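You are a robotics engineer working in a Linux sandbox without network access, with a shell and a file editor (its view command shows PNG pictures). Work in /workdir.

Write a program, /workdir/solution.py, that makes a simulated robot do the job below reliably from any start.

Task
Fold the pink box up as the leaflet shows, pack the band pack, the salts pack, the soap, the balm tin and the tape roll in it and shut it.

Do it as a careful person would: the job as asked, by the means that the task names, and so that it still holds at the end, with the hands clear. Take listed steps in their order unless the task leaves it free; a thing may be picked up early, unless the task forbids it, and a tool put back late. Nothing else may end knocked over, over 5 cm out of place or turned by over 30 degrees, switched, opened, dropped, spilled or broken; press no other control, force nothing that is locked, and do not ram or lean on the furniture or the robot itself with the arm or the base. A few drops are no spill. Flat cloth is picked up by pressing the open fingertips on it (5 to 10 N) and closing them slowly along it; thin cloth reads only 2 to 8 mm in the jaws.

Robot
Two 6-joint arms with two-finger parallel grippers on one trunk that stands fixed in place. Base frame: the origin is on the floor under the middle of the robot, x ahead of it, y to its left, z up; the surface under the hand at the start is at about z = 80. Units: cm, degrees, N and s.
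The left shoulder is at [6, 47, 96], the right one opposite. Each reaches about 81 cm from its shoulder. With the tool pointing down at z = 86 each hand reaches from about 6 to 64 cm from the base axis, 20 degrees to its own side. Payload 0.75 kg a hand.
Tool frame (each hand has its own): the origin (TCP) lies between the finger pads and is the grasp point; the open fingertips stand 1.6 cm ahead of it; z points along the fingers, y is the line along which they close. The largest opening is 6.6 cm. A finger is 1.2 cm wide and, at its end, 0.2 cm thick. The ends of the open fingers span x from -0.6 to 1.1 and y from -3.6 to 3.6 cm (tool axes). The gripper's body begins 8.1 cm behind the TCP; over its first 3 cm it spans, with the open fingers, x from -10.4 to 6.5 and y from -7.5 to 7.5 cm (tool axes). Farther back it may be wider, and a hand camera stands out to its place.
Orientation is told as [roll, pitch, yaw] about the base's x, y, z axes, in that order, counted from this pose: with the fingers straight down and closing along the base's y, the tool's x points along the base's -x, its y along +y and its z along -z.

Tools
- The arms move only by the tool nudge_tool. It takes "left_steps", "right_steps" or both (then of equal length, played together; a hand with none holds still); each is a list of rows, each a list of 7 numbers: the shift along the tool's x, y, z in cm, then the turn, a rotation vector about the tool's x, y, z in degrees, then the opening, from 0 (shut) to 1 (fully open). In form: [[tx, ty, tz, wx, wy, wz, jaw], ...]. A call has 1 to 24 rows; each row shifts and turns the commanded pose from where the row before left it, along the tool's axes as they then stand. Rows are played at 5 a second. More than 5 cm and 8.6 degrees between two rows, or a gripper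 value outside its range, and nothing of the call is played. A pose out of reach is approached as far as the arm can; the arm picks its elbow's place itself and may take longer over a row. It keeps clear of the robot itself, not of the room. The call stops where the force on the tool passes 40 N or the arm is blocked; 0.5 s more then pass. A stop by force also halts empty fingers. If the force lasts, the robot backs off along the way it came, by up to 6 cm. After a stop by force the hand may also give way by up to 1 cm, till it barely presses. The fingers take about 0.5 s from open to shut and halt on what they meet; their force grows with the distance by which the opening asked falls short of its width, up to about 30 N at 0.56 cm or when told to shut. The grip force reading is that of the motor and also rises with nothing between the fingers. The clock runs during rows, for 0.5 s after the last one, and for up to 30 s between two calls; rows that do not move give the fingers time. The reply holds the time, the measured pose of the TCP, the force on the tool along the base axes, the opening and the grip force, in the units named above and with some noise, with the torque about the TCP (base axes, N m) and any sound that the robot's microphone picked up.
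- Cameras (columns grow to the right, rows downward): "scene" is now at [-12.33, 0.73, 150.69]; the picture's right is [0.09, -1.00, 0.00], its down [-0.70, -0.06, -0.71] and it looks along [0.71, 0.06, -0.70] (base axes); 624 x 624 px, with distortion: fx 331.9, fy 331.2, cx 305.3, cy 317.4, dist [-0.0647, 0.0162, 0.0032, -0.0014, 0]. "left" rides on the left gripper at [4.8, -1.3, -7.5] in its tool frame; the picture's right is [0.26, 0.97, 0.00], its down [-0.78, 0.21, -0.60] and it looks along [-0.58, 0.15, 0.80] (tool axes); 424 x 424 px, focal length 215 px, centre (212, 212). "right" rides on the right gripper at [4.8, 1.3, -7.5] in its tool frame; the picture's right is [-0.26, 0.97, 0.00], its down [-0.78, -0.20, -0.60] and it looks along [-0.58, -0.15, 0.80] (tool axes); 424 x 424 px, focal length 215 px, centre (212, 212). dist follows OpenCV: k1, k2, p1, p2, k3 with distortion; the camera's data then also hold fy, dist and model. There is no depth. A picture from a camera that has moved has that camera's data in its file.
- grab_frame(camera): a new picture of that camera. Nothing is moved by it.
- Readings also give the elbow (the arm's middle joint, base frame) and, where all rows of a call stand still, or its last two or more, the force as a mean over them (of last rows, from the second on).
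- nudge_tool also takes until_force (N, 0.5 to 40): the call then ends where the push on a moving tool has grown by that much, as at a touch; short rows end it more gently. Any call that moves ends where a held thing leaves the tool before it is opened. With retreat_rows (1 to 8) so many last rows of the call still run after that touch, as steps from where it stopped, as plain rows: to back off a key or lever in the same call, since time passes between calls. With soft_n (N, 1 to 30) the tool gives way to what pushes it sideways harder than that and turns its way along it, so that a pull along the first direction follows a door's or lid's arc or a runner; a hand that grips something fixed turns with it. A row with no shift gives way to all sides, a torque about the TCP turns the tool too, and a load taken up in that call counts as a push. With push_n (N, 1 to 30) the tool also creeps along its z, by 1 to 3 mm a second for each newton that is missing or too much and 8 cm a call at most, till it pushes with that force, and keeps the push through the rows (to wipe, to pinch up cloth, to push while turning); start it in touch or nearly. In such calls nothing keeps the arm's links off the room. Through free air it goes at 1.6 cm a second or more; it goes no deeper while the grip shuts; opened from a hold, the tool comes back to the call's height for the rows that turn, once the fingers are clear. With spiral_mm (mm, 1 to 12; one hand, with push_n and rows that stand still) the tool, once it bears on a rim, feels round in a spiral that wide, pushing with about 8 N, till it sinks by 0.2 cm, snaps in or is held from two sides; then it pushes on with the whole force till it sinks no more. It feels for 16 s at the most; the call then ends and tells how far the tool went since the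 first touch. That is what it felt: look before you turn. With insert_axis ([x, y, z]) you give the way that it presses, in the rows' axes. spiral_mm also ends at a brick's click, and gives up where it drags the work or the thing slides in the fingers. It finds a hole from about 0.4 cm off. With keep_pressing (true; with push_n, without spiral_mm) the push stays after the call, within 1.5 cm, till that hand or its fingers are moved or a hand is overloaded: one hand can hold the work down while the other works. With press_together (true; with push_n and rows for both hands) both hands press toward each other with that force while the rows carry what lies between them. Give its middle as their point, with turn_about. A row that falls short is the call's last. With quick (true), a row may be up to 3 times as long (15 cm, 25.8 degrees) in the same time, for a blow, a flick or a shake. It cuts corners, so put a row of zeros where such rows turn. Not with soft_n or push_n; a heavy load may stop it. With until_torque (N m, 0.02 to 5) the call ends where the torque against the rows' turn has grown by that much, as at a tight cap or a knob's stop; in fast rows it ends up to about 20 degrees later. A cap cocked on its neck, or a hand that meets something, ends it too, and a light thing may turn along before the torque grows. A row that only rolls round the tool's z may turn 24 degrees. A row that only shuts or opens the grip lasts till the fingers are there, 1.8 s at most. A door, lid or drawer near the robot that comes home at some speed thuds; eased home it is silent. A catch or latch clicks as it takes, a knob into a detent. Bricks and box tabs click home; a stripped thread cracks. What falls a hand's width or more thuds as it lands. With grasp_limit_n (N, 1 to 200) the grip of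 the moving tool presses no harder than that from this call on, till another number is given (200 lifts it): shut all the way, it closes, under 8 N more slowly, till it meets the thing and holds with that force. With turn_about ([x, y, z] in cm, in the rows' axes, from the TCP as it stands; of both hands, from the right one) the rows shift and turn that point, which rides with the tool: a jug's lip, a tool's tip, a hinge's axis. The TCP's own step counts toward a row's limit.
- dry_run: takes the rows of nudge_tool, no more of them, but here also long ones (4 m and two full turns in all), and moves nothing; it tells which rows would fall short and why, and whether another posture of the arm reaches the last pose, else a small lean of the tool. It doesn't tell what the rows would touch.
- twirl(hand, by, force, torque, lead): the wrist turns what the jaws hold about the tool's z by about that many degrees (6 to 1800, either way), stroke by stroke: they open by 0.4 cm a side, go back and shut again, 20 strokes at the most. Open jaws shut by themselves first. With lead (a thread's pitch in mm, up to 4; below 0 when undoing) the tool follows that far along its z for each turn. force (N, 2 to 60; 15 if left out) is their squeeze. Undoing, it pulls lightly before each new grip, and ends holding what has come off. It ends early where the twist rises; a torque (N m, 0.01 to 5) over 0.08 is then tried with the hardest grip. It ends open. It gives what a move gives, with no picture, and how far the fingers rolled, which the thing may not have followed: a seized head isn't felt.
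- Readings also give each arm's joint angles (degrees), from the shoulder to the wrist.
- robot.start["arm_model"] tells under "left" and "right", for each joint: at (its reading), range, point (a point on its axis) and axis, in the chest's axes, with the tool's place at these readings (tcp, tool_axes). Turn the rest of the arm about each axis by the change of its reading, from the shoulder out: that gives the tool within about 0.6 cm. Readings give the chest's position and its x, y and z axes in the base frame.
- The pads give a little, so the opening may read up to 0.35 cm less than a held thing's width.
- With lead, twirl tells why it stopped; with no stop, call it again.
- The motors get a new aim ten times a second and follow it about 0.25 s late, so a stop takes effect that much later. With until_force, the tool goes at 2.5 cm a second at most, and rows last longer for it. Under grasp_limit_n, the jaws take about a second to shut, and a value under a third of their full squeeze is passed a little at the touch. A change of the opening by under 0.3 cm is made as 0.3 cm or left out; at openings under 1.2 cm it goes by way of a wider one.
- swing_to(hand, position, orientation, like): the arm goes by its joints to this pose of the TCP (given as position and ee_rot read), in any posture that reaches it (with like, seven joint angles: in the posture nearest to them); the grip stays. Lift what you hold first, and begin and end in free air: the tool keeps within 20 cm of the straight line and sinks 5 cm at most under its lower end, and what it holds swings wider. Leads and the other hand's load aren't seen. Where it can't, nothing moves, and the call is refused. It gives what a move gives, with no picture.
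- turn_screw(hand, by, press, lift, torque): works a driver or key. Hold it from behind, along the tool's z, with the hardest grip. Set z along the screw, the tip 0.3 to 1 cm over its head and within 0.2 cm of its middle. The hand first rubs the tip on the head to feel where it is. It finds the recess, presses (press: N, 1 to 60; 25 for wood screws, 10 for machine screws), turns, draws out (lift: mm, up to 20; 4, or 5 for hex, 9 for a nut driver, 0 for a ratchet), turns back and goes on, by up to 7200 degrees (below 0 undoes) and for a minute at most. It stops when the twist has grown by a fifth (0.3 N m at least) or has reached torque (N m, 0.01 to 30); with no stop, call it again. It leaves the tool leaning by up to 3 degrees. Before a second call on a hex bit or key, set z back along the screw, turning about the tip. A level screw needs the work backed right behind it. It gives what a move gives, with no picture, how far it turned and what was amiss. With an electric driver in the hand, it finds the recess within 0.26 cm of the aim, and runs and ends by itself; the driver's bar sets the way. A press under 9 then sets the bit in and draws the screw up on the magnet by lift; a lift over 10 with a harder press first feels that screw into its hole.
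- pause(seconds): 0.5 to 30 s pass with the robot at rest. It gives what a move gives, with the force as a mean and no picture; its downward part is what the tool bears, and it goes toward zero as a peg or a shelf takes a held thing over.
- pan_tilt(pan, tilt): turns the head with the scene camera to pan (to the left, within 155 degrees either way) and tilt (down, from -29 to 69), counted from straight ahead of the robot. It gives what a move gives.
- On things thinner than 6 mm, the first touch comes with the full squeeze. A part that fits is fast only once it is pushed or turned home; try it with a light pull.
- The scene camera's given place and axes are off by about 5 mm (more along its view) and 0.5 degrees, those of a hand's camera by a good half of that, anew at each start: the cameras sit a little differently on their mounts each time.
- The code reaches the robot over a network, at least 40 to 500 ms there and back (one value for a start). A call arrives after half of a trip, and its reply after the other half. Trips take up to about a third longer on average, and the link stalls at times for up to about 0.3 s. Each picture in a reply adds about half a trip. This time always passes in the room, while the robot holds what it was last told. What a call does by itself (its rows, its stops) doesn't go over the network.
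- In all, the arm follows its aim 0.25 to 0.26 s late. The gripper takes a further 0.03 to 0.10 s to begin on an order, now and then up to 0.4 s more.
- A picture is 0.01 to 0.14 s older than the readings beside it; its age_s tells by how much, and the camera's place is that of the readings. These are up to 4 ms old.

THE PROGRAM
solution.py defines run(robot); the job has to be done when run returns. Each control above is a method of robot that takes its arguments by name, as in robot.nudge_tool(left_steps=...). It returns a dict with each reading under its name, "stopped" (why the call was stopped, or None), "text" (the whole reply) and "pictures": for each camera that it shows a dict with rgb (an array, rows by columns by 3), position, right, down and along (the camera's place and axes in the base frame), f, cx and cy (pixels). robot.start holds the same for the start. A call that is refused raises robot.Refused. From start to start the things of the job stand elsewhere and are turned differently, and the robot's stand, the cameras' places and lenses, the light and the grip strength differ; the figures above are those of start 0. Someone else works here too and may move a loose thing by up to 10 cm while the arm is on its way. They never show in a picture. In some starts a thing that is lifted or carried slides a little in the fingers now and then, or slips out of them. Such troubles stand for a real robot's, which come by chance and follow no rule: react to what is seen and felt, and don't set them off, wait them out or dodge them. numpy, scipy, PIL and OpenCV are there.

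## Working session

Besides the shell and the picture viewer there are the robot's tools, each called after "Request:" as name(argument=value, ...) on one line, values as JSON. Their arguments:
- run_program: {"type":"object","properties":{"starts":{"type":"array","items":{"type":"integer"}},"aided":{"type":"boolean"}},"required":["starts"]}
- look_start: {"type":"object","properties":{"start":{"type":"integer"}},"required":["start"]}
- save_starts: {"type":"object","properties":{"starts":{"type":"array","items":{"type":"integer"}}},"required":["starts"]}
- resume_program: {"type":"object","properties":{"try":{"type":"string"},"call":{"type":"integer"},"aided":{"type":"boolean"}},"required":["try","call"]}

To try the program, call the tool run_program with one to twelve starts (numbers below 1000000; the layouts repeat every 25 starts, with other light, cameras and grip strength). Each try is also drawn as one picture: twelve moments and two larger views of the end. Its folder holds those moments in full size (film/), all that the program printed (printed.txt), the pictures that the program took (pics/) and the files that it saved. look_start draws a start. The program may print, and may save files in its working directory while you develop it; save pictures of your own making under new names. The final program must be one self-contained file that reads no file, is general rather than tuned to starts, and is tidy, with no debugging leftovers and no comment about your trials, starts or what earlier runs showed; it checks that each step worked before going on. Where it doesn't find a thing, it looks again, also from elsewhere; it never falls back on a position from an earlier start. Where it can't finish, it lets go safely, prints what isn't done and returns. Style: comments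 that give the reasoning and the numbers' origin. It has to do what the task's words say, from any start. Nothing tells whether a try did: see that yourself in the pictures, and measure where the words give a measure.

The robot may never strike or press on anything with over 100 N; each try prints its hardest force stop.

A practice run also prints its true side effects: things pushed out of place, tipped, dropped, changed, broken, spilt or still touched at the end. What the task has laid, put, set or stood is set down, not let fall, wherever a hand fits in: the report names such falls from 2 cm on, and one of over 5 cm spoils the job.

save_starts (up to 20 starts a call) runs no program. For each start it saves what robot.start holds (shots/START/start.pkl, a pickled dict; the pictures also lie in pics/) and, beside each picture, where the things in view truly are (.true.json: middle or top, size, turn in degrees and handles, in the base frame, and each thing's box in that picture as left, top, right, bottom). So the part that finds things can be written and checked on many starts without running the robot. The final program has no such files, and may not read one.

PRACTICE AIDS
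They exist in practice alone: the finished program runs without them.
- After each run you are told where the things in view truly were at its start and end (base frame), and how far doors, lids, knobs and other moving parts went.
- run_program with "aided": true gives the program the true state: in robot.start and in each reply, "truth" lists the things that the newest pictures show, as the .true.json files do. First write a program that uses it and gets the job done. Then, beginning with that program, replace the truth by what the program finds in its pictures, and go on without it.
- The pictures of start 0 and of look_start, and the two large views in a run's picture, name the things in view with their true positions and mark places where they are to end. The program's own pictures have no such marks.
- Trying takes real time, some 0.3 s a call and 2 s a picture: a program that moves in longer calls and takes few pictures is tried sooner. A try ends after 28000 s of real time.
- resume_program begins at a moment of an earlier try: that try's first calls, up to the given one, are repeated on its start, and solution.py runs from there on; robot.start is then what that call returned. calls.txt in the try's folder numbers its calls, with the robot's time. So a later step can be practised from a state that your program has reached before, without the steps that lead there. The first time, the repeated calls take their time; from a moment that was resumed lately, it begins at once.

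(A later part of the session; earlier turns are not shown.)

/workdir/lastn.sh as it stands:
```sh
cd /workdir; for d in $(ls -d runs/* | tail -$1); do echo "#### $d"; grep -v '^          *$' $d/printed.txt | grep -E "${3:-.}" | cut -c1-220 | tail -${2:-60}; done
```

```bash
cd /workdir; sh lastn.sh 2 70 | sed -e 's/the force on the tool passed its limit//' -e 's/(the readings.*//' | cut -c1-130
```

```text
#### runs/030_start12
look 0 q0.97 316 tw [-1.1 -2.   1.5] box [38.1 15.9] -14.4 None 
side- (1, 0)
look 3 q0.98 107 tw [-0.8 -1.8  2.3] box [37.5 15.8] -12.2 ([37.5, 15.6], -12.0) side-=0
side- -2.1 12 9 9
  hover    rt -2.4 th 0.0 w 6.60 | in u -1.33 v 1.22 | out r 5.33 a 8.7 | box 0.0 gf 0 [-3  6  1]
  press    rt -1.8 th 0.0 w 6.54 | in u -1.06 v 0.36 | out r 5.48 a 0.0 | box 0.0 gf 0 [-2  2 23]
  pinch    rt -2.4 th 0.1 w 5.70 | in u -0.99 v 0.36 | out r 4.71 a -0.3 | box 0.1 gf 8 [-3 12 15]
  t1       rt 0.9 th 3.9 w 5.70 | in u -0.97 v 0.41 | out r 4.74 a 4.3 | box 0.1 gf 7 [-5  6 13]
  t4       rt 3.9 th 7.3 w 5.67 | in u -0.91 v 0.45 | out r 4.79 a 8.3 | box 0.1 gf 7 [-6  8 16]
  pause    rt 4.0 th 7.4 w 5.67 | in u -0.92 v 0.46 | out r 4.79 a 8.5 | box 0.1 gf 7 [-6  7 16]
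  t8       rt 7.7 th 11.6 w 5.64 | in u -0.93 v 0.51 | out r 4.80 a 13.5 | box 0.1 gf 6 [-8  6 15]
  t12      rt 11.6 th 16.2 w 5.61 | in u -0.92 v 0.57 | out r 4.83 a 18.8 | box 0.1 gf 10 [-9  7 16]
  t16      rt 15.2 th 20.4 w 5.58 | in u -0.92 v 0.61 | out r 4.86 a 23.3 | box 0.1 gf 9 [-10   6  17]
  t21      rt 20.1 th 26.1 w 5.52 | in u -0.93 v 0.71 | out r 4.92 a 30.1 | box 0.1 gf 7 [-11   8  19]
look 18 q0.94 101 tw [-0.7 -1.8  2.5] box [37.5 15.5] -12.1 ([37.5, 15.4], -12.0) side-=7
side- -2.1 16 6 6
  hover    rt -2.1 th 7.0 w 6.54 | in u -1.17 v 1.03 | out r 5.41 a 6.9 | box 0.0 gf 0 [1 0 4]
  press    rt -2.3 th 7.0 w 6.48 | in u -0.99 v 0.40 | out r 5.48 a -0.0 | box 0.0 gf 0 [ 2  1 29]
  pinch    rt -2.4 th 7.2 w 5.61 | in u -0.99 v 0.41 | out r 4.61 a 0.3 | box 0.1 gf 8 [-5 10 18]
  t1       rt 0.8 th 10.8 w 5.61 | in u -0.98 v 0.45 | out r 4.65 a 4.7 | box 0.1 gf 8 [-6  9 20]
  t4       rt 3.8 th 14.3 w 5.58 | in u -0.95 v 0.49 | out r 4.67 a 8.8 | box 0.1 gf 7 [-7 11 21]
  t8       rt 7.7 th 18.9 w 5.55 | in u -0.96 v 0.54 | out r 4.68 a 14.1 | box 0.1 gf 6 [-10  11  22]
  t12      rt 11.6 th 23.4 w 5.52 | in u -0.94 v 0.61 | out r 4.73 a 19.4 | box 0.1 gf 5 [-12   8  22]
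  t16      rt 15.3 th 27.6 w 5.49 | in u -0.95 v 0.66 | out r 4.77 a 24.3 | box 0.1 gf 4 [-12   9  24]
  t21      rt 20.2 th 33.3 w 5.42 | in u -0.87 v 0.72 | out r 4.87 a 30.1 | box 0.0 gf 7 [-13  12  24]
   STOP 28 stopped in row 2 (left hand):  at 50 N 
side+ (1, 0)
look 31 q0.94 152 tw [ 0.  -2.1  2.9] box [37.7 15.5] -11.9 ([37.7, 15.3], -12.0) side+=0
side+ -2.1 12 9 9
  hover    rt -3.3 th 0.0 w 6.57 | in u -1.64 v 0.94 | out r 4.93 a 4.7 | box 0.0 gf 0 [-3  2  2]
  press    rt -2.8 th 0.0 w 6.60 | in u -1.54 v 0.43 | out r 5.06 a -0.5 | box 0.1 gf 0 [ 4 -1 22]
  pinch    rt -2.9 th 0.0 w 6.42 | in u -1.55 v 0.42 | out r 4.87 a -0.7 | box 0.2 gf 9 [-4  1 12]
  t1       rt 0.5 th 4.4 w 6.42 | in u -1.55 v 0.39 | out r 4.87 a 3.4 | box 0.2 gf 9 [11 -7 16]
  t4       rt 3.6 th 8.5 w 6.39 | in u -1.57 v 0.34 | out r 4.85 a 7.0 | box 0.2 gf 8 [14 -9 15]
  pause    rt 3.7 th 8.6 w 6.39 | in u -1.48 v 0.34 | out r 4.94 a 7.0 | box 0.1 gf 8 [15 -9 14]
  t8       rt 7.4 th 13.5 w 6.35 | in u -1.46 v 0.30 | out r 4.94 a 11.3 | box 0.1 gf 6 [14 -8 15]
  t12      rt 11.0 th 1.4 w 5.30 | in u -1.38 v 0.25 | out r 3.98 a 16.2 | box 0.1 gf 0 [ 4 -3 12]
look 44 q0.94 153 tw [ 0.1 -2.1  2.9] box [37.8 15.3] -11.9 ([37.8, 15.2], -12.0) side+=1
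side+ -2.1 16 6 6
  hover    rt -2.3 th 1.4 w 6.60 | in u -1.28 v 0.90 | out r 5.33 a 5.2 | box 0.0 gf 0 [ 1 -1  3]
  press    rt -2.2 th 1.4 w 6.60 | in u -1.26 v 0.40 | out r 5.33 a -0.1 | box 0.0 gf 0 [-6  6 20]
  pinch    rt -2.5 th 1.4 w 6.23 | in u -1.19 v 0.38 | out r 5.04 a -0.5 | box 0.0 gf 5 [-4  5 24]
  t1       rt 0.7 th 5.5 w 6.20 | in u -1.29 v 0.34 | out r 4.91 a 3.1 | box 0.1 gf 4 [14 -9 19]
  t4       rt 4.1 th 9.8 w 6.14 | in u -1.16 v 0.31 | out r 5.00 a 6.9 | box 0.0 gf 7 [13 -8 18]
  t8       rt 7.7 th 14.3 w 6.14 | in u -1.23 v 0.24 | out r 4.94 a 10.7 | box 0.0 gf 5 [15 -9 16]
  t12      rt 11.4 th 18.9 w 6.08 | in u -1.18 v 0.21 | out r 4.95 a 14.8 | box -0.1 gf 5 [15 -8 17]
  t16      rt 14.9 th 23.3 w 6.04 | in u -1.15 v 0.18 | out r 4.95 a 18.6 | box -0.1 gf 4 [15 -8 16]
  t21      rt 19.1 th 5.4 w 4.65 | in u -1.00 v 0.13 | out r 3.71 a 23.8 | box -0.3 gf 0 [ 5 -2 19]
#### runs/030_start3
look 0 q0.96 315 tw [-0.4 -1.1  1.1] box [44.8 36.2] -8.2 None 
side- (1, 0)
look 3 q0.94 112 tw [ 0.1 -0.4  1.8] box [44.6 36.3] -7.1 ([44.5, 36.3], -7.0) side-=0
side- -2.1 12 9 9
  hover    rt -2.3 th 0.0 w 6.60 | in u -1.27 v 1.15 | out r 5.37 a 7.9 | box 0.0 gf 0 [2 0 4]
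  press    rt -1.7 th 0.0 w 6.56 | in u -0.90 v 0.29 | out r 5.66 a -0.6 | box 0.0 gf 0 [ 0  1 17]
  pinch    rt -2.1 th -0.0 w 5.58 | in u -0.80 v 0.30 | out r 4.78 a -0.7 | box 0.1 gf 6 [-7  4  9]
  t1       rt 1.3 th 3.6 w 5.30 | in u -0.55 v 0.31 | out r 4.75 a 3.3 | box 0.1 gf 6 [-3  2 13]
  t4       rt 4.2 th 6.9 w 5.30 | in u -0.54 v 0.35 | out r 4.78 a 7.0 | box 0.1 gf 6 [-7  2  8]
  pause    rt 4.3 th 7.0 w 5.30 | in u -0.54 v 0.34 | out r 4.79 a 7.0 | box 0.1 gf 6 [-7  1  8]
  t8       rt 8.3 th 11.4 w 5.27 | in u -0.54 v 0.35 | out r 4.77 a 11.6 | box 0.1 gf 9 [-9  2 10]
  t12      rt 11.8 th 15.1 w 5.24 | in u -0.53 v 0.39 | out r 4.79 a 15.9 | box 0.1 gf 8 [-10   3  12]
  t16      rt 16.0 th 19.7 w 5.24 | in u -0.57 v 0.39 | out r 4.77 a 20.6 | box 0.1 gf 8 [-12   4  13]
  t21      rt 20.8 th 3.4 w 3.74 | in u -0.28 v 0.50 | out r 3.63 a 27.5 | box 0.2 gf 0 [-6  2  2]
look 16 q0.88 105 tw [ 0.4 -0.3  1.3] box [44.2 36.2] -7.9 ([44.2, 36.2], -8.0) side-=3
side- -2.1 16 6 6
  hover    rt -2.5 th 3.4 w 6.60 | in u -1.28 v 1.14 | out r 5.36 a 7.5 | box 0.0 gf 0 [ 2 -2  4]
  press    rt -1.7 th 3.4 w 6.53 | in u -0.96 v 0.32 | out r 5.57 a -0.3 | box 0.0 gf 0 [ 1 -2 26]
  pinch    rt -2.2 th 3.4 w 5.68 | in u -0.91 v 0.32 | out r 4.77 a -0.6 | box 0.1 gf 8 [-5  6 14]
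  t1       rt 0.9 th 7.1 w 5.68 | in u -0.90 v 0.32 | out r 4.78 a 3.0 | box 0.1 gf 8 [-6  2 16]
  t4       rt 3.9 th 10.7 w 5.64 | in u -0.89 v 0.34 | out r 4.77 a 6.9 | box 0.1 gf 7 [-7  4 14]
  t8       rt 7.7 th 15.2 w 5.64 | in u -0.90 v 0.40 | out r 4.79 a 12.2 | box 0.1 gf 6 [-8  3 14]
  t12      rt 11.6 th 19.8 w 5.61 | in u -0.90 v 0.42 | out r 4.80 a 16.9 | box 0.1 gf 6 [-10   5  18]
  t16      rt 15.3 th 24.2 w 5.58 | in u -0.92 v 0.42 | out r 4.79 a 21.3 | box 0.1 gf 5 [-12   4  17]
  t21      rt 20.6 th 30.3 w 5.51 | in u -0.91 v 0.45 | out r 4.80 a 27.8 | box 0.1 gf 12 [-14   5  20]
   STOP 27 stopped in row 2 (left hand):  at 47 N 
side+ (-1, 0)
look 29 q0.95 84 tw [ 0.1 -0.3  1.2] box [44.2 36.2] -8.0 ([44.3, 36.2], -8.0) side+=0
side+ -2.1 12 9 9
  hover    rt -2.5 th 0.0 w 6.60 | in u -1.42 v 0.88 | out r 5.19 a 4.9 | box 0.0 gf 0 [-1  0  3]
  press    rt -2.6 th 0.0 w 6.60 | in u -1.43 v 0.31 | out r 5.17 a -1.6 | box 0.0 gf 1 [ 3  0 22]
  pinch    rt -2.7 th -0.0 w 6.26 | in u -1.39 v 0.31 | out r 4.87 a -1.6 | box 0.1 gf 8 [-11   1  21]
  t1       rt 0.9 th 4.7 w 6.26 | in u -1.40 v 0.31 | out r 4.86 a 3.0 | box 0.1 gf 8 [14 -3 16]
  t4       rt 4.0 th 8.6 w 6.22 | in u -1.41 v 0.31 | out r 4.84 a 7.1 | box 0.1 gf 6 [16 -5 13]
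  pause    rt 4.1 th 8.8 w 6.22 | in u -1.41 v 0.32 | out r 4.83 a 7.3 | box 0.1 gf 7 [16 -4 15]
  t8       rt 7.7 th 13.5 w 6.19 | in u -1.38 v 0.29 | out r 4.85 a 11.5 | box 0.1 gf 6 [16 -3 15]
  t12      rt 12.0 th 19.1 w 6.12 | in u -1.37 v 0.30 | out r 4.83 a 17.1 | box 0.1 gf 8 [16 -4 14]
  t16      rt 15.5 th 23.6 w 6.09 | in u -1.43 v 0.27 | out r 4.77 a 21.5 | box 0.1 gf 7 [16 -4 14]
  t21      rt 19.5 th 5.3 w 4.35 | in u -1.27 v 0.28 | out r 3.24 a 29.3 | box 0.1 gf 0 [ 0  0 10]
look 44 q0.99 81 tw [-0.1 -0.3  1.1] box [44.3 36.3] -8.0 ([44.4, 36.3], -8.0) side+=5
side+ -2.1 16 6 6
  hover    rt -2.3 th 5.3 w 6.60 | in u -1.25 v 1.00 | out r 5.38 a 6.3 | box 0.0 gf 0 [-12   4   1]
  press    rt -2.4 th 5.3 w 6.60 | in u -1.32 v 0.28 | out r 5.27 a -1.6 | box 0.0 gf 0 [ 3  0 22]
  pinch    rt -2.7 th 5.3 w 6.15 | in u -1.29 v 0.26 | out r 4.85 a -2.1 | box 0.0 gf 8 [ 1  0 26]
  t1       rt 0.8 th 9.9 w 6.12 | in u -1.33 v 0.29 | out r 4.80 a 2.7 | box 0.0 gf 6 [15 -4 17]
  t4       rt 3.7 th 13.7 w 6.12 | in u -1.34 v 0.28 | out r 4.80 a 6.4 | box 0.0 gf 6 [18 -5 15]
  t8       rt 7.8 th 19.0 w 6.09 | in u -1.32 v 0.27 | out r 4.81 a 11.4 | box 0.0 gf 5 [17 -4 16]
  t12      rt 11.5 th 23.4 w 6.02 | in u -1.29 v 0.25 | out r 4.79 a 15.8 | box -0.2 gf 12 [14 -4 15]
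  t16      rt 15.2 th 28.1 w 5.98 | in u -1.29 v 0.26 | out r 4.78 a 20.6 | box -0.2 gf 5 [16 -4 15]
  t21      rt 20.0 th 32.5 w 5.85 | in u -1.10 v 0.25 | out r 4.87 a 25.5 | box -0.6 gf 4 [14 -4 16]
```

```bash
cd /workdir; ls; ls src runs | head -100; wc -l src/*.py
```

```text
dev.py
f.py
geo.py
idn.py
last.sh
lastn.sh
lay.py
mk.sh
mont.py
pics
plot.py
rect.py
rect2.py
runs
shots
solution.py
src
start0
t1.py
v
runs:
003_start2
004_start16
005_start16
006_start16
007_start16
008_start16
009_start16
010_start16
011_start16
012_start16
013_start16
014_start16
015_start0
016_start16
017_start16
018_start16
019_start16
020_start16
021_start16
022_start16
023_start16
024_start16
025_start16
026_start16
027_start0
027_start12
027_start3
028_start12
028_start16
028_start3
029_start0
029_start12
029_start16
029_start3
030_start12
030_start3

src:
00_head.py
10_arm.py
20_model.py
30_vision.py
40_moves.py
50_job.py
dbg.py
dev_job.py
e1.py
e2.py
e3.py
exp_base.py
kin.py
lib0.py
x1.py
x2.py
x3.py
x4.py
x5.py
x6.py
x7.py
x8.py
x9.py
   59 src/00_head.py
  250 src/10_arm.py
  108 src/20_model.py
  313 src/30_vision.py
   98 src/40_moves.py
  265 src/50_job.py
   22 src/dbg.py
   72 src/dev_job.py
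   20 src/e1.py
   19 src/e2.py
   23 src/e3.py
   58 src/exp_base.py
   46 src/kin.py
   33 src/lib0.py
   24 src/x1.py
   45 src/x2.py
   34 src/x3.py
   12 src/x4.py
    6 src/x5.py
   25 src/x6.py
   19 src/x7.py
   36 src/x8.py
   11 src/x9.py
 1598 total
```

```bash
cd /workdir; cat src/00_head.py src/10_arm.py src/20_model.py
```

```text
import math
import re

import cv2
import numpy as np
from scipy.spatial.transform import Rotation

TABLE = 80.0            # height of the bench top, cm
OPEN = 6.6              # largest opening of the jaws, cm
TIP = np.array([0.3, 0.0, 1.6])         # midway between the fingertips, in tool axes
DOWN = np.diag([-1.0, 1.0, -1.0])       # tool axes at orientation [0, 0, 0]
X, Y, Z = np.eye(3)


class Trouble(Exception):
    """A step did not work and cannot be put right."""


# ---------------------------------------------------------------- geometry

def rot(v):
    """Rotation matrix of a rotation vector in radians."""
    a = math.sqrt(v[0] * v[0] + v[1] * v[1] + v[2] * v[2])
    if a < 1e-12:
        return np.eye(3)
    x, y, z = v[0] / a, v[1] / a, v[2] / a
    c, s = math.cos(a), math.sin(a)
    k = 1 - c
    return np.array([[c + x * x * k, x * y * k - z * s, x * z * k + y * s],
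                     [x * y * k + z * s, c + y * y * k, y * z * k - x * s],
                     [x * z * k - y * s, y * z * k + x * s, c + z * z * k]])


def turn(axis, degrees):
    return rot(unit(axis) * math.radians(degrees))


def rotvec(R):
    return Rotation.from_matrix(R).as_rotvec()


def unit(v):
    v = np.asarray(v, float)
    return v / np.linalg.norm(v)


def orthonormal(R):
    u, _, vt = np.linalg.svd(R)
    return u @ vt


def wrap(degrees, period=360.0):
    return (degrees + period / 2) % period - period / 2


def vec(*values):
    return np.array(values, float)


# ---------------------------------------------------------------- the arms

MOVING = [0, 1, 3, 4, 5, 6]     # the third of the seven listed joints is rigid
STIFFNESS = 100 * vec(140, 280, 240, 30, 50, 20)     # N cm a radian, from pressing on the bench


class Chain:
    """Kinematics of one arm, from robot.start["arm_model"]."""

    def __init__(self, model, chest):
        self.at = np.radians(np.array(model["at"])[MOVING])
        self.range = np.radians(np.array(model["range"])[MOVING])
        self.point = np.array(model["point"])[MOVING] + chest
        self.axis = np.array([unit(model["axis"][j]) for j in MOVING])
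        self.tcp = np.array(model["tcp"]) + chest
        self.R = orthonormal(np.array(model["tool_axes"]).T)
        self.shoulder = self.point[1]

    def forward(self, q):
        """TCP, tool axes, joint axes and joint places at the joint angles q."""
        R, t = np.eye(3), np.zeros(3)
        axes, points = [], []
        for a, p, d in zip(self.axis, self.point, q - self.at):
            axes.append(R @ a)
            points.append(R @ p + t)
            step = rot(a * d)
            R, t = R @ step, R @ (p - step @ p) + t
        return R @ self.tcp + t, R @ self.R, np.array(axes), np.array(points)

    def inverse(self, p, R, q):
        """Joint angles near q for a pose, and by how much they miss it (cm)."""
        q = q.copy()
        for _ in range(40):
            p1, R1, axes, points = self.forward(q)
            # A turn counts with the 20 cm from the wrist to the TCP.
            miss = np.r_[p - p1, 20 * rotvec(R @ R1.T)]
            if np.abs(miss).max() < 2e-3:
                break
            J = np.vstack([np.cross(axes, p1 - points).T, 20 * axes.T])
            d = np.linalg.solve(J.T @ J + 0.3 * np.eye(6), J.T @ miss)
            q = np.clip(q + d * min(1, 0.4 / (np.abs(d).max() + 1e-12)), *self.range.T)
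        return q, float(np.linalg.norm(miss))


class Pose:
    """The place of the point midway between the fingertips, the tool's axes, the opening (cm).

    press (N) is the push down on the bench; squeeze (cm) is how far the opening that is
    asked for falls short of the true one.
    """

    def __init__(self, tip, R, gap, press=0.0, squeeze=0.0):
        self.tip, self.R, self.gap = np.array(tip, float), R, gap
        self.press, self.squeeze = press, squeeze

    def but(self, shift=0.0, **changes):
        other = Pose(**dict(vars(self), **changes))
        other.tip += shift
        return other

    def toward(self, other, f):
        blend = {k: (1 - f) * v + f * getattr(other, k) for k, v in vars(self).items()}
        return Pose(**dict(blend, R=rot(f * rotvec(other.R @ self.R.T)) @ self.R))


class Arm:
    """One arm, driven in true coordinates.

    Two things stand between a command and the fingertips. Each joint trails its
    command by a dead band, which is learnt from the readings and added ahead of time.
    And the readings are off by a turn and a shift, which the hand camera measures.
    """

    def __init__(self, robot, name):
        self.robot, self.name = robot, name
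        start = robot.start
        self.chain = Chain(start["arm_model"][name], np.array(start["chest position"]))
        self.take(start)
        self.command = self.chain.forward(self.q)[:2]
        self.q_command = self.q.copy()
        self.learnt = np.zeros((2, 6))
        self.twist, self.offset = np.eye(3), np.zeros(3)    # true pose from read pose
        self.mount = np.zeros(3)        # the camera's true place less its given one, tool axes
        self.goal = self.pose()

    def take(self, reply):
        self.reply = reply
        self.read_p = np.array(reply[self.name + "_position"], float)
        self.read_R = Rotation.from_euler(
            "xyz", reply[self.name + "_ee_rot"], degrees=True).as_matrix() @ DOWN
        self.width = reply[self.name + "_grip_width"]
        rough = np.radians(np.array(reply[self.name + "_joint angles"])[MOVING])
        self.q = self.chain.inverse(self.read_p, self.read_R, rough)[0]

    def pose(self):
        R = self.twist @ self.read_R
        return Pose(self.read_p + self.offset + R @ TIP, R, self.width)

    def solve(self, pose, q):
        return self.chain.inverse(pose.tip - pose.R @ TIP - self.offset, self.twist.T @ pose.R, q)

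    def load(self, pose, q):
        """Lead of the command over each joint that makes the pose's push."""
        tcp, R, axes, points = self.chain.forward(q)
        return -pose.press * np.cross(axes, tcp + R @ TIP - points)[:, 2] / STIFFNESS

    def band(self, q):
        """Lead of the command over each joint as it moves down (row 0) or up (row 1).

        Measured in slow steps. The shoulder's friction grows with the arm's reach.
        """
        wrist = self.chain.forward(q)[3][4]
        reach = np.linalg.norm((wrist - self.chain.shoulder)[:2])
        lift = max(0.7, 1.4 + 0.06 * (reach - 38))
        return self.learnt + np.radians([[-0.2, -lift, -0.5, -0.35, -0.45, -0.3],
                                         [0.2, 0.6, 0.55, 0.35, 0.45, 0.3]])

    def plan(self, poses, speed):
        """Rows that lead through the poses; a row takes 0.2 s and speed is in cm/s."""
        path, last = [], self.goal
        for pose in poses:
            # A turn moves the wrist, 20 cm behind the tips, about 0.35 cm a degree.
            angle = math.degrees(np.linalg.norm(rotvec(pose.R @ last.R.T)))
            way = np.linalg.norm(pose.tip - last.tip)
            n = max(1, math.ceil(max(way, 0.2 * angle) / (0.2 * speed) - 0.01),
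                    math.ceil(angle / 6.5), math.ceil(way / 3))
            path += [last.toward(pose, (i + 1) / n) for i in range(n)]
            last = pose
        rows, states = [], []
        q, (p0, R0) = self.q, self.command
        lead = self.q_command - q - self.load(self.goal, q)
        for pose in path:
            q1, miss = self.solve(pose, q)
            if miss > 0.1 or q1[2] < math.radians(12):
                raise Trouble("a pose is out of the %s arm's reach" % self.name)
            band = self.band(q1)
            moves = np.abs(q1 - q) > math.radians(0.05)
            lead = np.where(moves, np.where(q1 > q, band[1], band[0]), np.clip(lead, *band))
            if pose.press > 0:
                # A shoulder at rest would swallow the push, and a rising one, given its
                # whole lead, would lift the fingertip off: both err toward pressing harder.
                rising = q1[1] - q[1] < -math.radians(0.25)
                lead[1] = band[0, 1] * max(0.25, 1 - pose.press / 13) if rising else band[1, 1]
            q_command = q1 + lead + self.load(pose, q1)
            q = np.where(moves, q1, q)
            p1, R1 = self.chain.forward(q_command)[:2]
            spin = rotvec(R0.T @ R1)
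            n = max(math.ceil(np.linalg.norm(p1 - p0) / 4.9),
                    math.ceil(math.degrees(np.linalg.norm(spin)) / 8.5), 1)
            for i in range(n):
                Ri = R0 @ rot(spin * i / n)
                rows.append([float(v) for v in (*(Ri.T @ (p1 - p0) / n), *np.degrees(spin / n),
                                                min(1.0, max(0.0, (pose.gap - pose.squeeze) / OPEN)))])
                states.append((q_command, pose))
            p0, R0 = p1, R1
        return rows, states

    def posture(self, pose):
        """Joint angles for a pose, with the elbow up and the wrist bent down."""
        q = np.radians([30.0, 25, 95, 0, 55, 30])
        level = Pose(pose.tip, DOWN, 0)
        pointing = rotvec(Rotation.align_vectors(pose.R[:, 2], -Z)[0].as_matrix())
        for f in (0.0, 0.35, 0.7, 1.0):
            q = self.solve(level.but(R=rot(f * pointing) @ DOWN), q)[0]
        _, R, axes, _ = self.chain.forward(q)
        q[5] = math.radians(wrap(math.degrees(q[5] + rotvec(self.twist.T @ pose.R @ R.T) @ axes[5])))
        return self.solve(pose, q)

    def ease(self, poses):
        """Degrees left to the nearest awkward posture along a path; below 0 it is no good.

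        Awkward are a joint's stop, an elbow near straight and a wrist near straight,
        where the forearm and the hand would have to spin against each other.
        """
        q, miss = self.posture(poses[0])
        least = math.inf
        for pose in poses:
            q, miss = self.solve(pose, q)
            if miss > 0.1:
                return -90 - miss
            a, (low, high) = np.degrees(q), np.degrees(self.chain.range.T)
            least = min(least, (a - low).min() - 6, (high - a).min() - 6, a[2] - 22, abs(a[4]) - 14)
        return least

    def travel(self, pose, over, speed=22.0):
        """Go to a pose through free air, with the fingertips at the height over or higher."""
        start = self.goal.but(press=0.0, squeeze=0.0)
        up, down = (p.but(Z * max(0.0, over - p.tip[2])) for p in (start, pose))
        q0, (q1, miss) = self.solve(up, self.q)[0], self.posture(down)
        if miss > 0.1:
            raise Trouble("a pose is out of the %s arm's reach" % self.name)
        # The joints are blended, so that the hand rolls the way its stops allow.
        n = 1 + int(np.abs(q1 - q0).max() / math.radians(20))
        path = [up] if up.tip[2] > start.tip[2] + 0.2 else []
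        for f in np.arange(1, n + 1) / n:
            R = self.twist @ self.chain.forward(q0 + f * (q1 - q0))[1]
            path.append(up.toward(down, f).but(R=R))
        if down.tip[2] > pose.tip[2] + 0.2:
            path.append(pose)
        if not self.move(*path, speed=speed):
            raise Trouble("the %s arm met something on its way" % self.name)

    def move(self, *poses, speed=12.0, rest=0, carrying=False, **options):
        """Go through the poses; rest adds so many rows that stand still.

        Returns whether it got through. The robot also stops when a grip goes slack,
        which matters only while it is carrying something.
        """
        rows, states = self.plan(poses, speed)
        rows += [[0.0] * 6 + rows[-1][6:]] * rest
        states += states[-1:] * rest
        for i in range(0, len(rows), 24):
            self.take(self.robot.nudge_tool(**{self.name + "_steps": rows[i:i + 24]}, **options))
            self.q_command, self.goal = states[min(i + 24, len(rows)) - 1]
            self.command = self.chain.forward(self.q_command)[:2]
            stopped = self.reply["stopped"]
            if stopped or "out of reach" in self.reply["text"]:
                # The robot has dropped its command and holds where it is.
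                self.q_command = self.q.copy()
                self.command = self.chain.forward(self.q)[:2]
                self.goal = self.pose().but(gap=self.goal.gap)
                slack = re.search(r"row (\d+).*left the tool", stopped or "")
                if carrying or not slack:
                    return False
                left_over = [pose for _, pose in states[i + int(slack.group(1)) - 1:]]
                return self.move(*left_over, speed=speed, **options)
        return True

    def settle(self, within=0.08, tries=4):
        """Close in on the goal in free air, and learn the dead bands on the way."""
        for _ in range(tries):
            now = self.pose()
            angle = np.linalg.norm(rotvec(self.goal.R @ now.R.T))
            if np.linalg.norm(now.tip - self.goal.tip) + 3 * angle < within + 0.02:
                return
            before = self.q
            wanted = self.solve(self.goal, before)[0] - before
            self.move(self.goal)
            band, lead = self.band(self.q), self.q_command - self.q
            for j in np.flatnonzero(np.abs(wanted) > math.radians(0.05)):
                side = int(wanted[j] > 0)
                self.learnt[side, j] += 0.7 * np.clip(lead[j] - band[side, j], -0.01, 0.01)

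    def wait(self, seconds):
        self.take(self.robot.pause(seconds=seconds))

    def grip(self, gap, **options):
        return self.move(self.goal.but(gap=gap), **options)


# ---------------------------------------------------------------- the blank

# The blank in its own frame, in cm, measured on pictures of it: the origin is under the
# middle of the floor, y points to the lid and x along the front wall. Panels that come
# in pairs end in "-" or "+" after the sign of their x.
CARD = 0.3
HALF_X, FRONT_Y, BACK_Y = 11.15, -8.17, 8.15        # the creases round the floor
WALL = 4.9
EAR_Y, TOP_Y, INNER_Y, INNER_END = 7.83, -13.07, -13.73, -18.5
LID_Y, LID_X, FLAP_Y, FLAP_END, WING_END = 13.06, 10.78, 28.35, 32.4, 14.9


class Panel:
    """A stiff panel. Its outline starts with the two ends of its crease."""

    def __init__(self, parent, outline, joined=(), marks=()):
        self.parent, self.outline = parent, np.array(outline, float)
        a, b = self.outline[:2]
        along = unit(b - a)
        out = vec(-along[1], along[0])
        if out @ (self.outline.mean(0) - a) < 0:
            out = -out
        self.pivot = vec(*(a + b) / 2, CARD / 2)
        self.out = vec(*out, 0)
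        self.axis = np.cross(self.out, Z)       # a positive angle lifts the panel
        self.length = ((self.outline - a) @ out).max()
        self.hull = cv2.convexHull(self.outline.astype(np.float32))[:, 0].astype(float)
        # Cut edges and creases, each as two ends and the direction away from the card.
        self.cuts, self.creases = [], []
        for i, a in enumerate(self.outline):
            b = self.outline[(i + 1) % len(self.outline)]
            n = unit(vec(b[1] - a[1], a[0] - b[0]))
            if n @ (a - self.outline.mean(0)) < 0:
                n = -n
            if i == 0 and parent:
                self.creases.append((a, b, n))
            elif i not in joined:
                self.cuts.append((a, b, n))
        self.cuts += [tuple(np.array(v, float) for v in mark) for mark in marks]


def make_panels():
    def across(x0, y0, x1, y1):
        return [(-x0, y0), (x0, y0), (x1, y1), (-x1, y1)]

    slots = [mark for s in (-1, 1) for mark in (
        ((4.25 * s, -7.37), (7.85 * s, -7.37), (0, -1)),
        ((4.25 * s, -7.82), (7.85 * s, -7.82), (0, 1)))]
    panels = {
        "floor": Panel(None, across(HALF_X, FRONT_Y, HALF_X, BACK_Y), range(4), slots),
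        "front": Panel("floor", across(11.28, FRONT_Y, 11.28, TOP_Y), [2]),
        "top": Panel("front", across(10.8, TOP_Y, 10.78, INNER_Y), [2]),
        "inner": Panel("top", across(10.78, INNER_Y, 10.55, INNER_END), [2], [
            ((x0, y), (x1, y), (0, -1)) for x0, x1, y in (
                (-10.5, -7.9, INNER_END), (-7.5, -4.6, -18.8), (-4.2, 4.2, INNER_END),
                (4.6, 7.5, -18.8), (7.9, 10.5, INNER_END))]),
        "back": Panel("floor", across(11.25, BACK_Y, 11.25, LID_Y), [2]),
        "lid": Panel("back", across(LID_X, LID_Y, LID_X, FLAP_Y), range(4)),
        "flap": Panel("lid", across(10.35, FLAP_Y, 9.2, FLAP_END))}
    for s, tag in ((-1, "-"), (1, "+")):
        def mirrored(*points):
            return [(s * x, y) for x, y in points]
        panels["side" + tag] = Panel("floor", mirrored(
            (HALF_X, -EAR_Y), (HALF_X, EAR_Y), (16.07, EAR_Y), (16.07, -EAR_Y)), [1, 3])
        panels["front ear" + tag] = Panel("side" + tag, mirrored(
            (11.42, -EAR_Y), (15.95, -EAR_Y), (15.9, -11.9), (14.9, -13.85), (11.42, -13.85)))
        panels["back ear" + tag] = Panel("side" + tag, mirrored(
            (11.5, EAR_Y), (15.95, EAR_Y), (15.9, 11.5), (14.95, 13.4), (11.5, 13.4)))
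        panels["wing" + tag] = Panel("lid", mirrored(
            (LID_X, 13.55), (LID_X, 27.6), (WING_END, 26.1), (WING_END, 18.3), (13.9, 16.0),
            (12.6, 14.45)))
    return panels


PANELS = make_panels()
HINGES = [name for name in PANELS if name != "floor"]


class Box:
    """Where the blank lies and how far each crease is folded (degrees)."""

    def __init__(self, x, y, yaw):
        self.p, self.R = vec(x, y, TABLE), turn(Z, yaw)
        self.angle = dict.fromkeys(HINGES, 0.0)

    def copy(self, **angles):
        other = Box(0, 0, 0)
        other.p, other.R, other.angle = self.p.copy(), self.R.copy(), dict(self.angle, **angles)
        return other

    @property
    def yaw(self):
        return math.degrees(math.atan2(self.R[1, 0], self.R[0, 0]))

    def at(self, x, y, z=0.0):
        return self.p + self.R @ vec(x, y, z)

    def frames(self):
        """For each panel the turn and shift that take its flat points to the base frame."""
        frames = {"floor": (self.R, self.p)}
        for name in HINGES:
            panel = PANELS[name]
            R, t = frames[panel.parent]
            fold = turn(panel.axis, self.angle[name])
            frames[name] = (R @ fold, R @ (panel.pivot - fold @ panel.pivot) + t)
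        return frames
```

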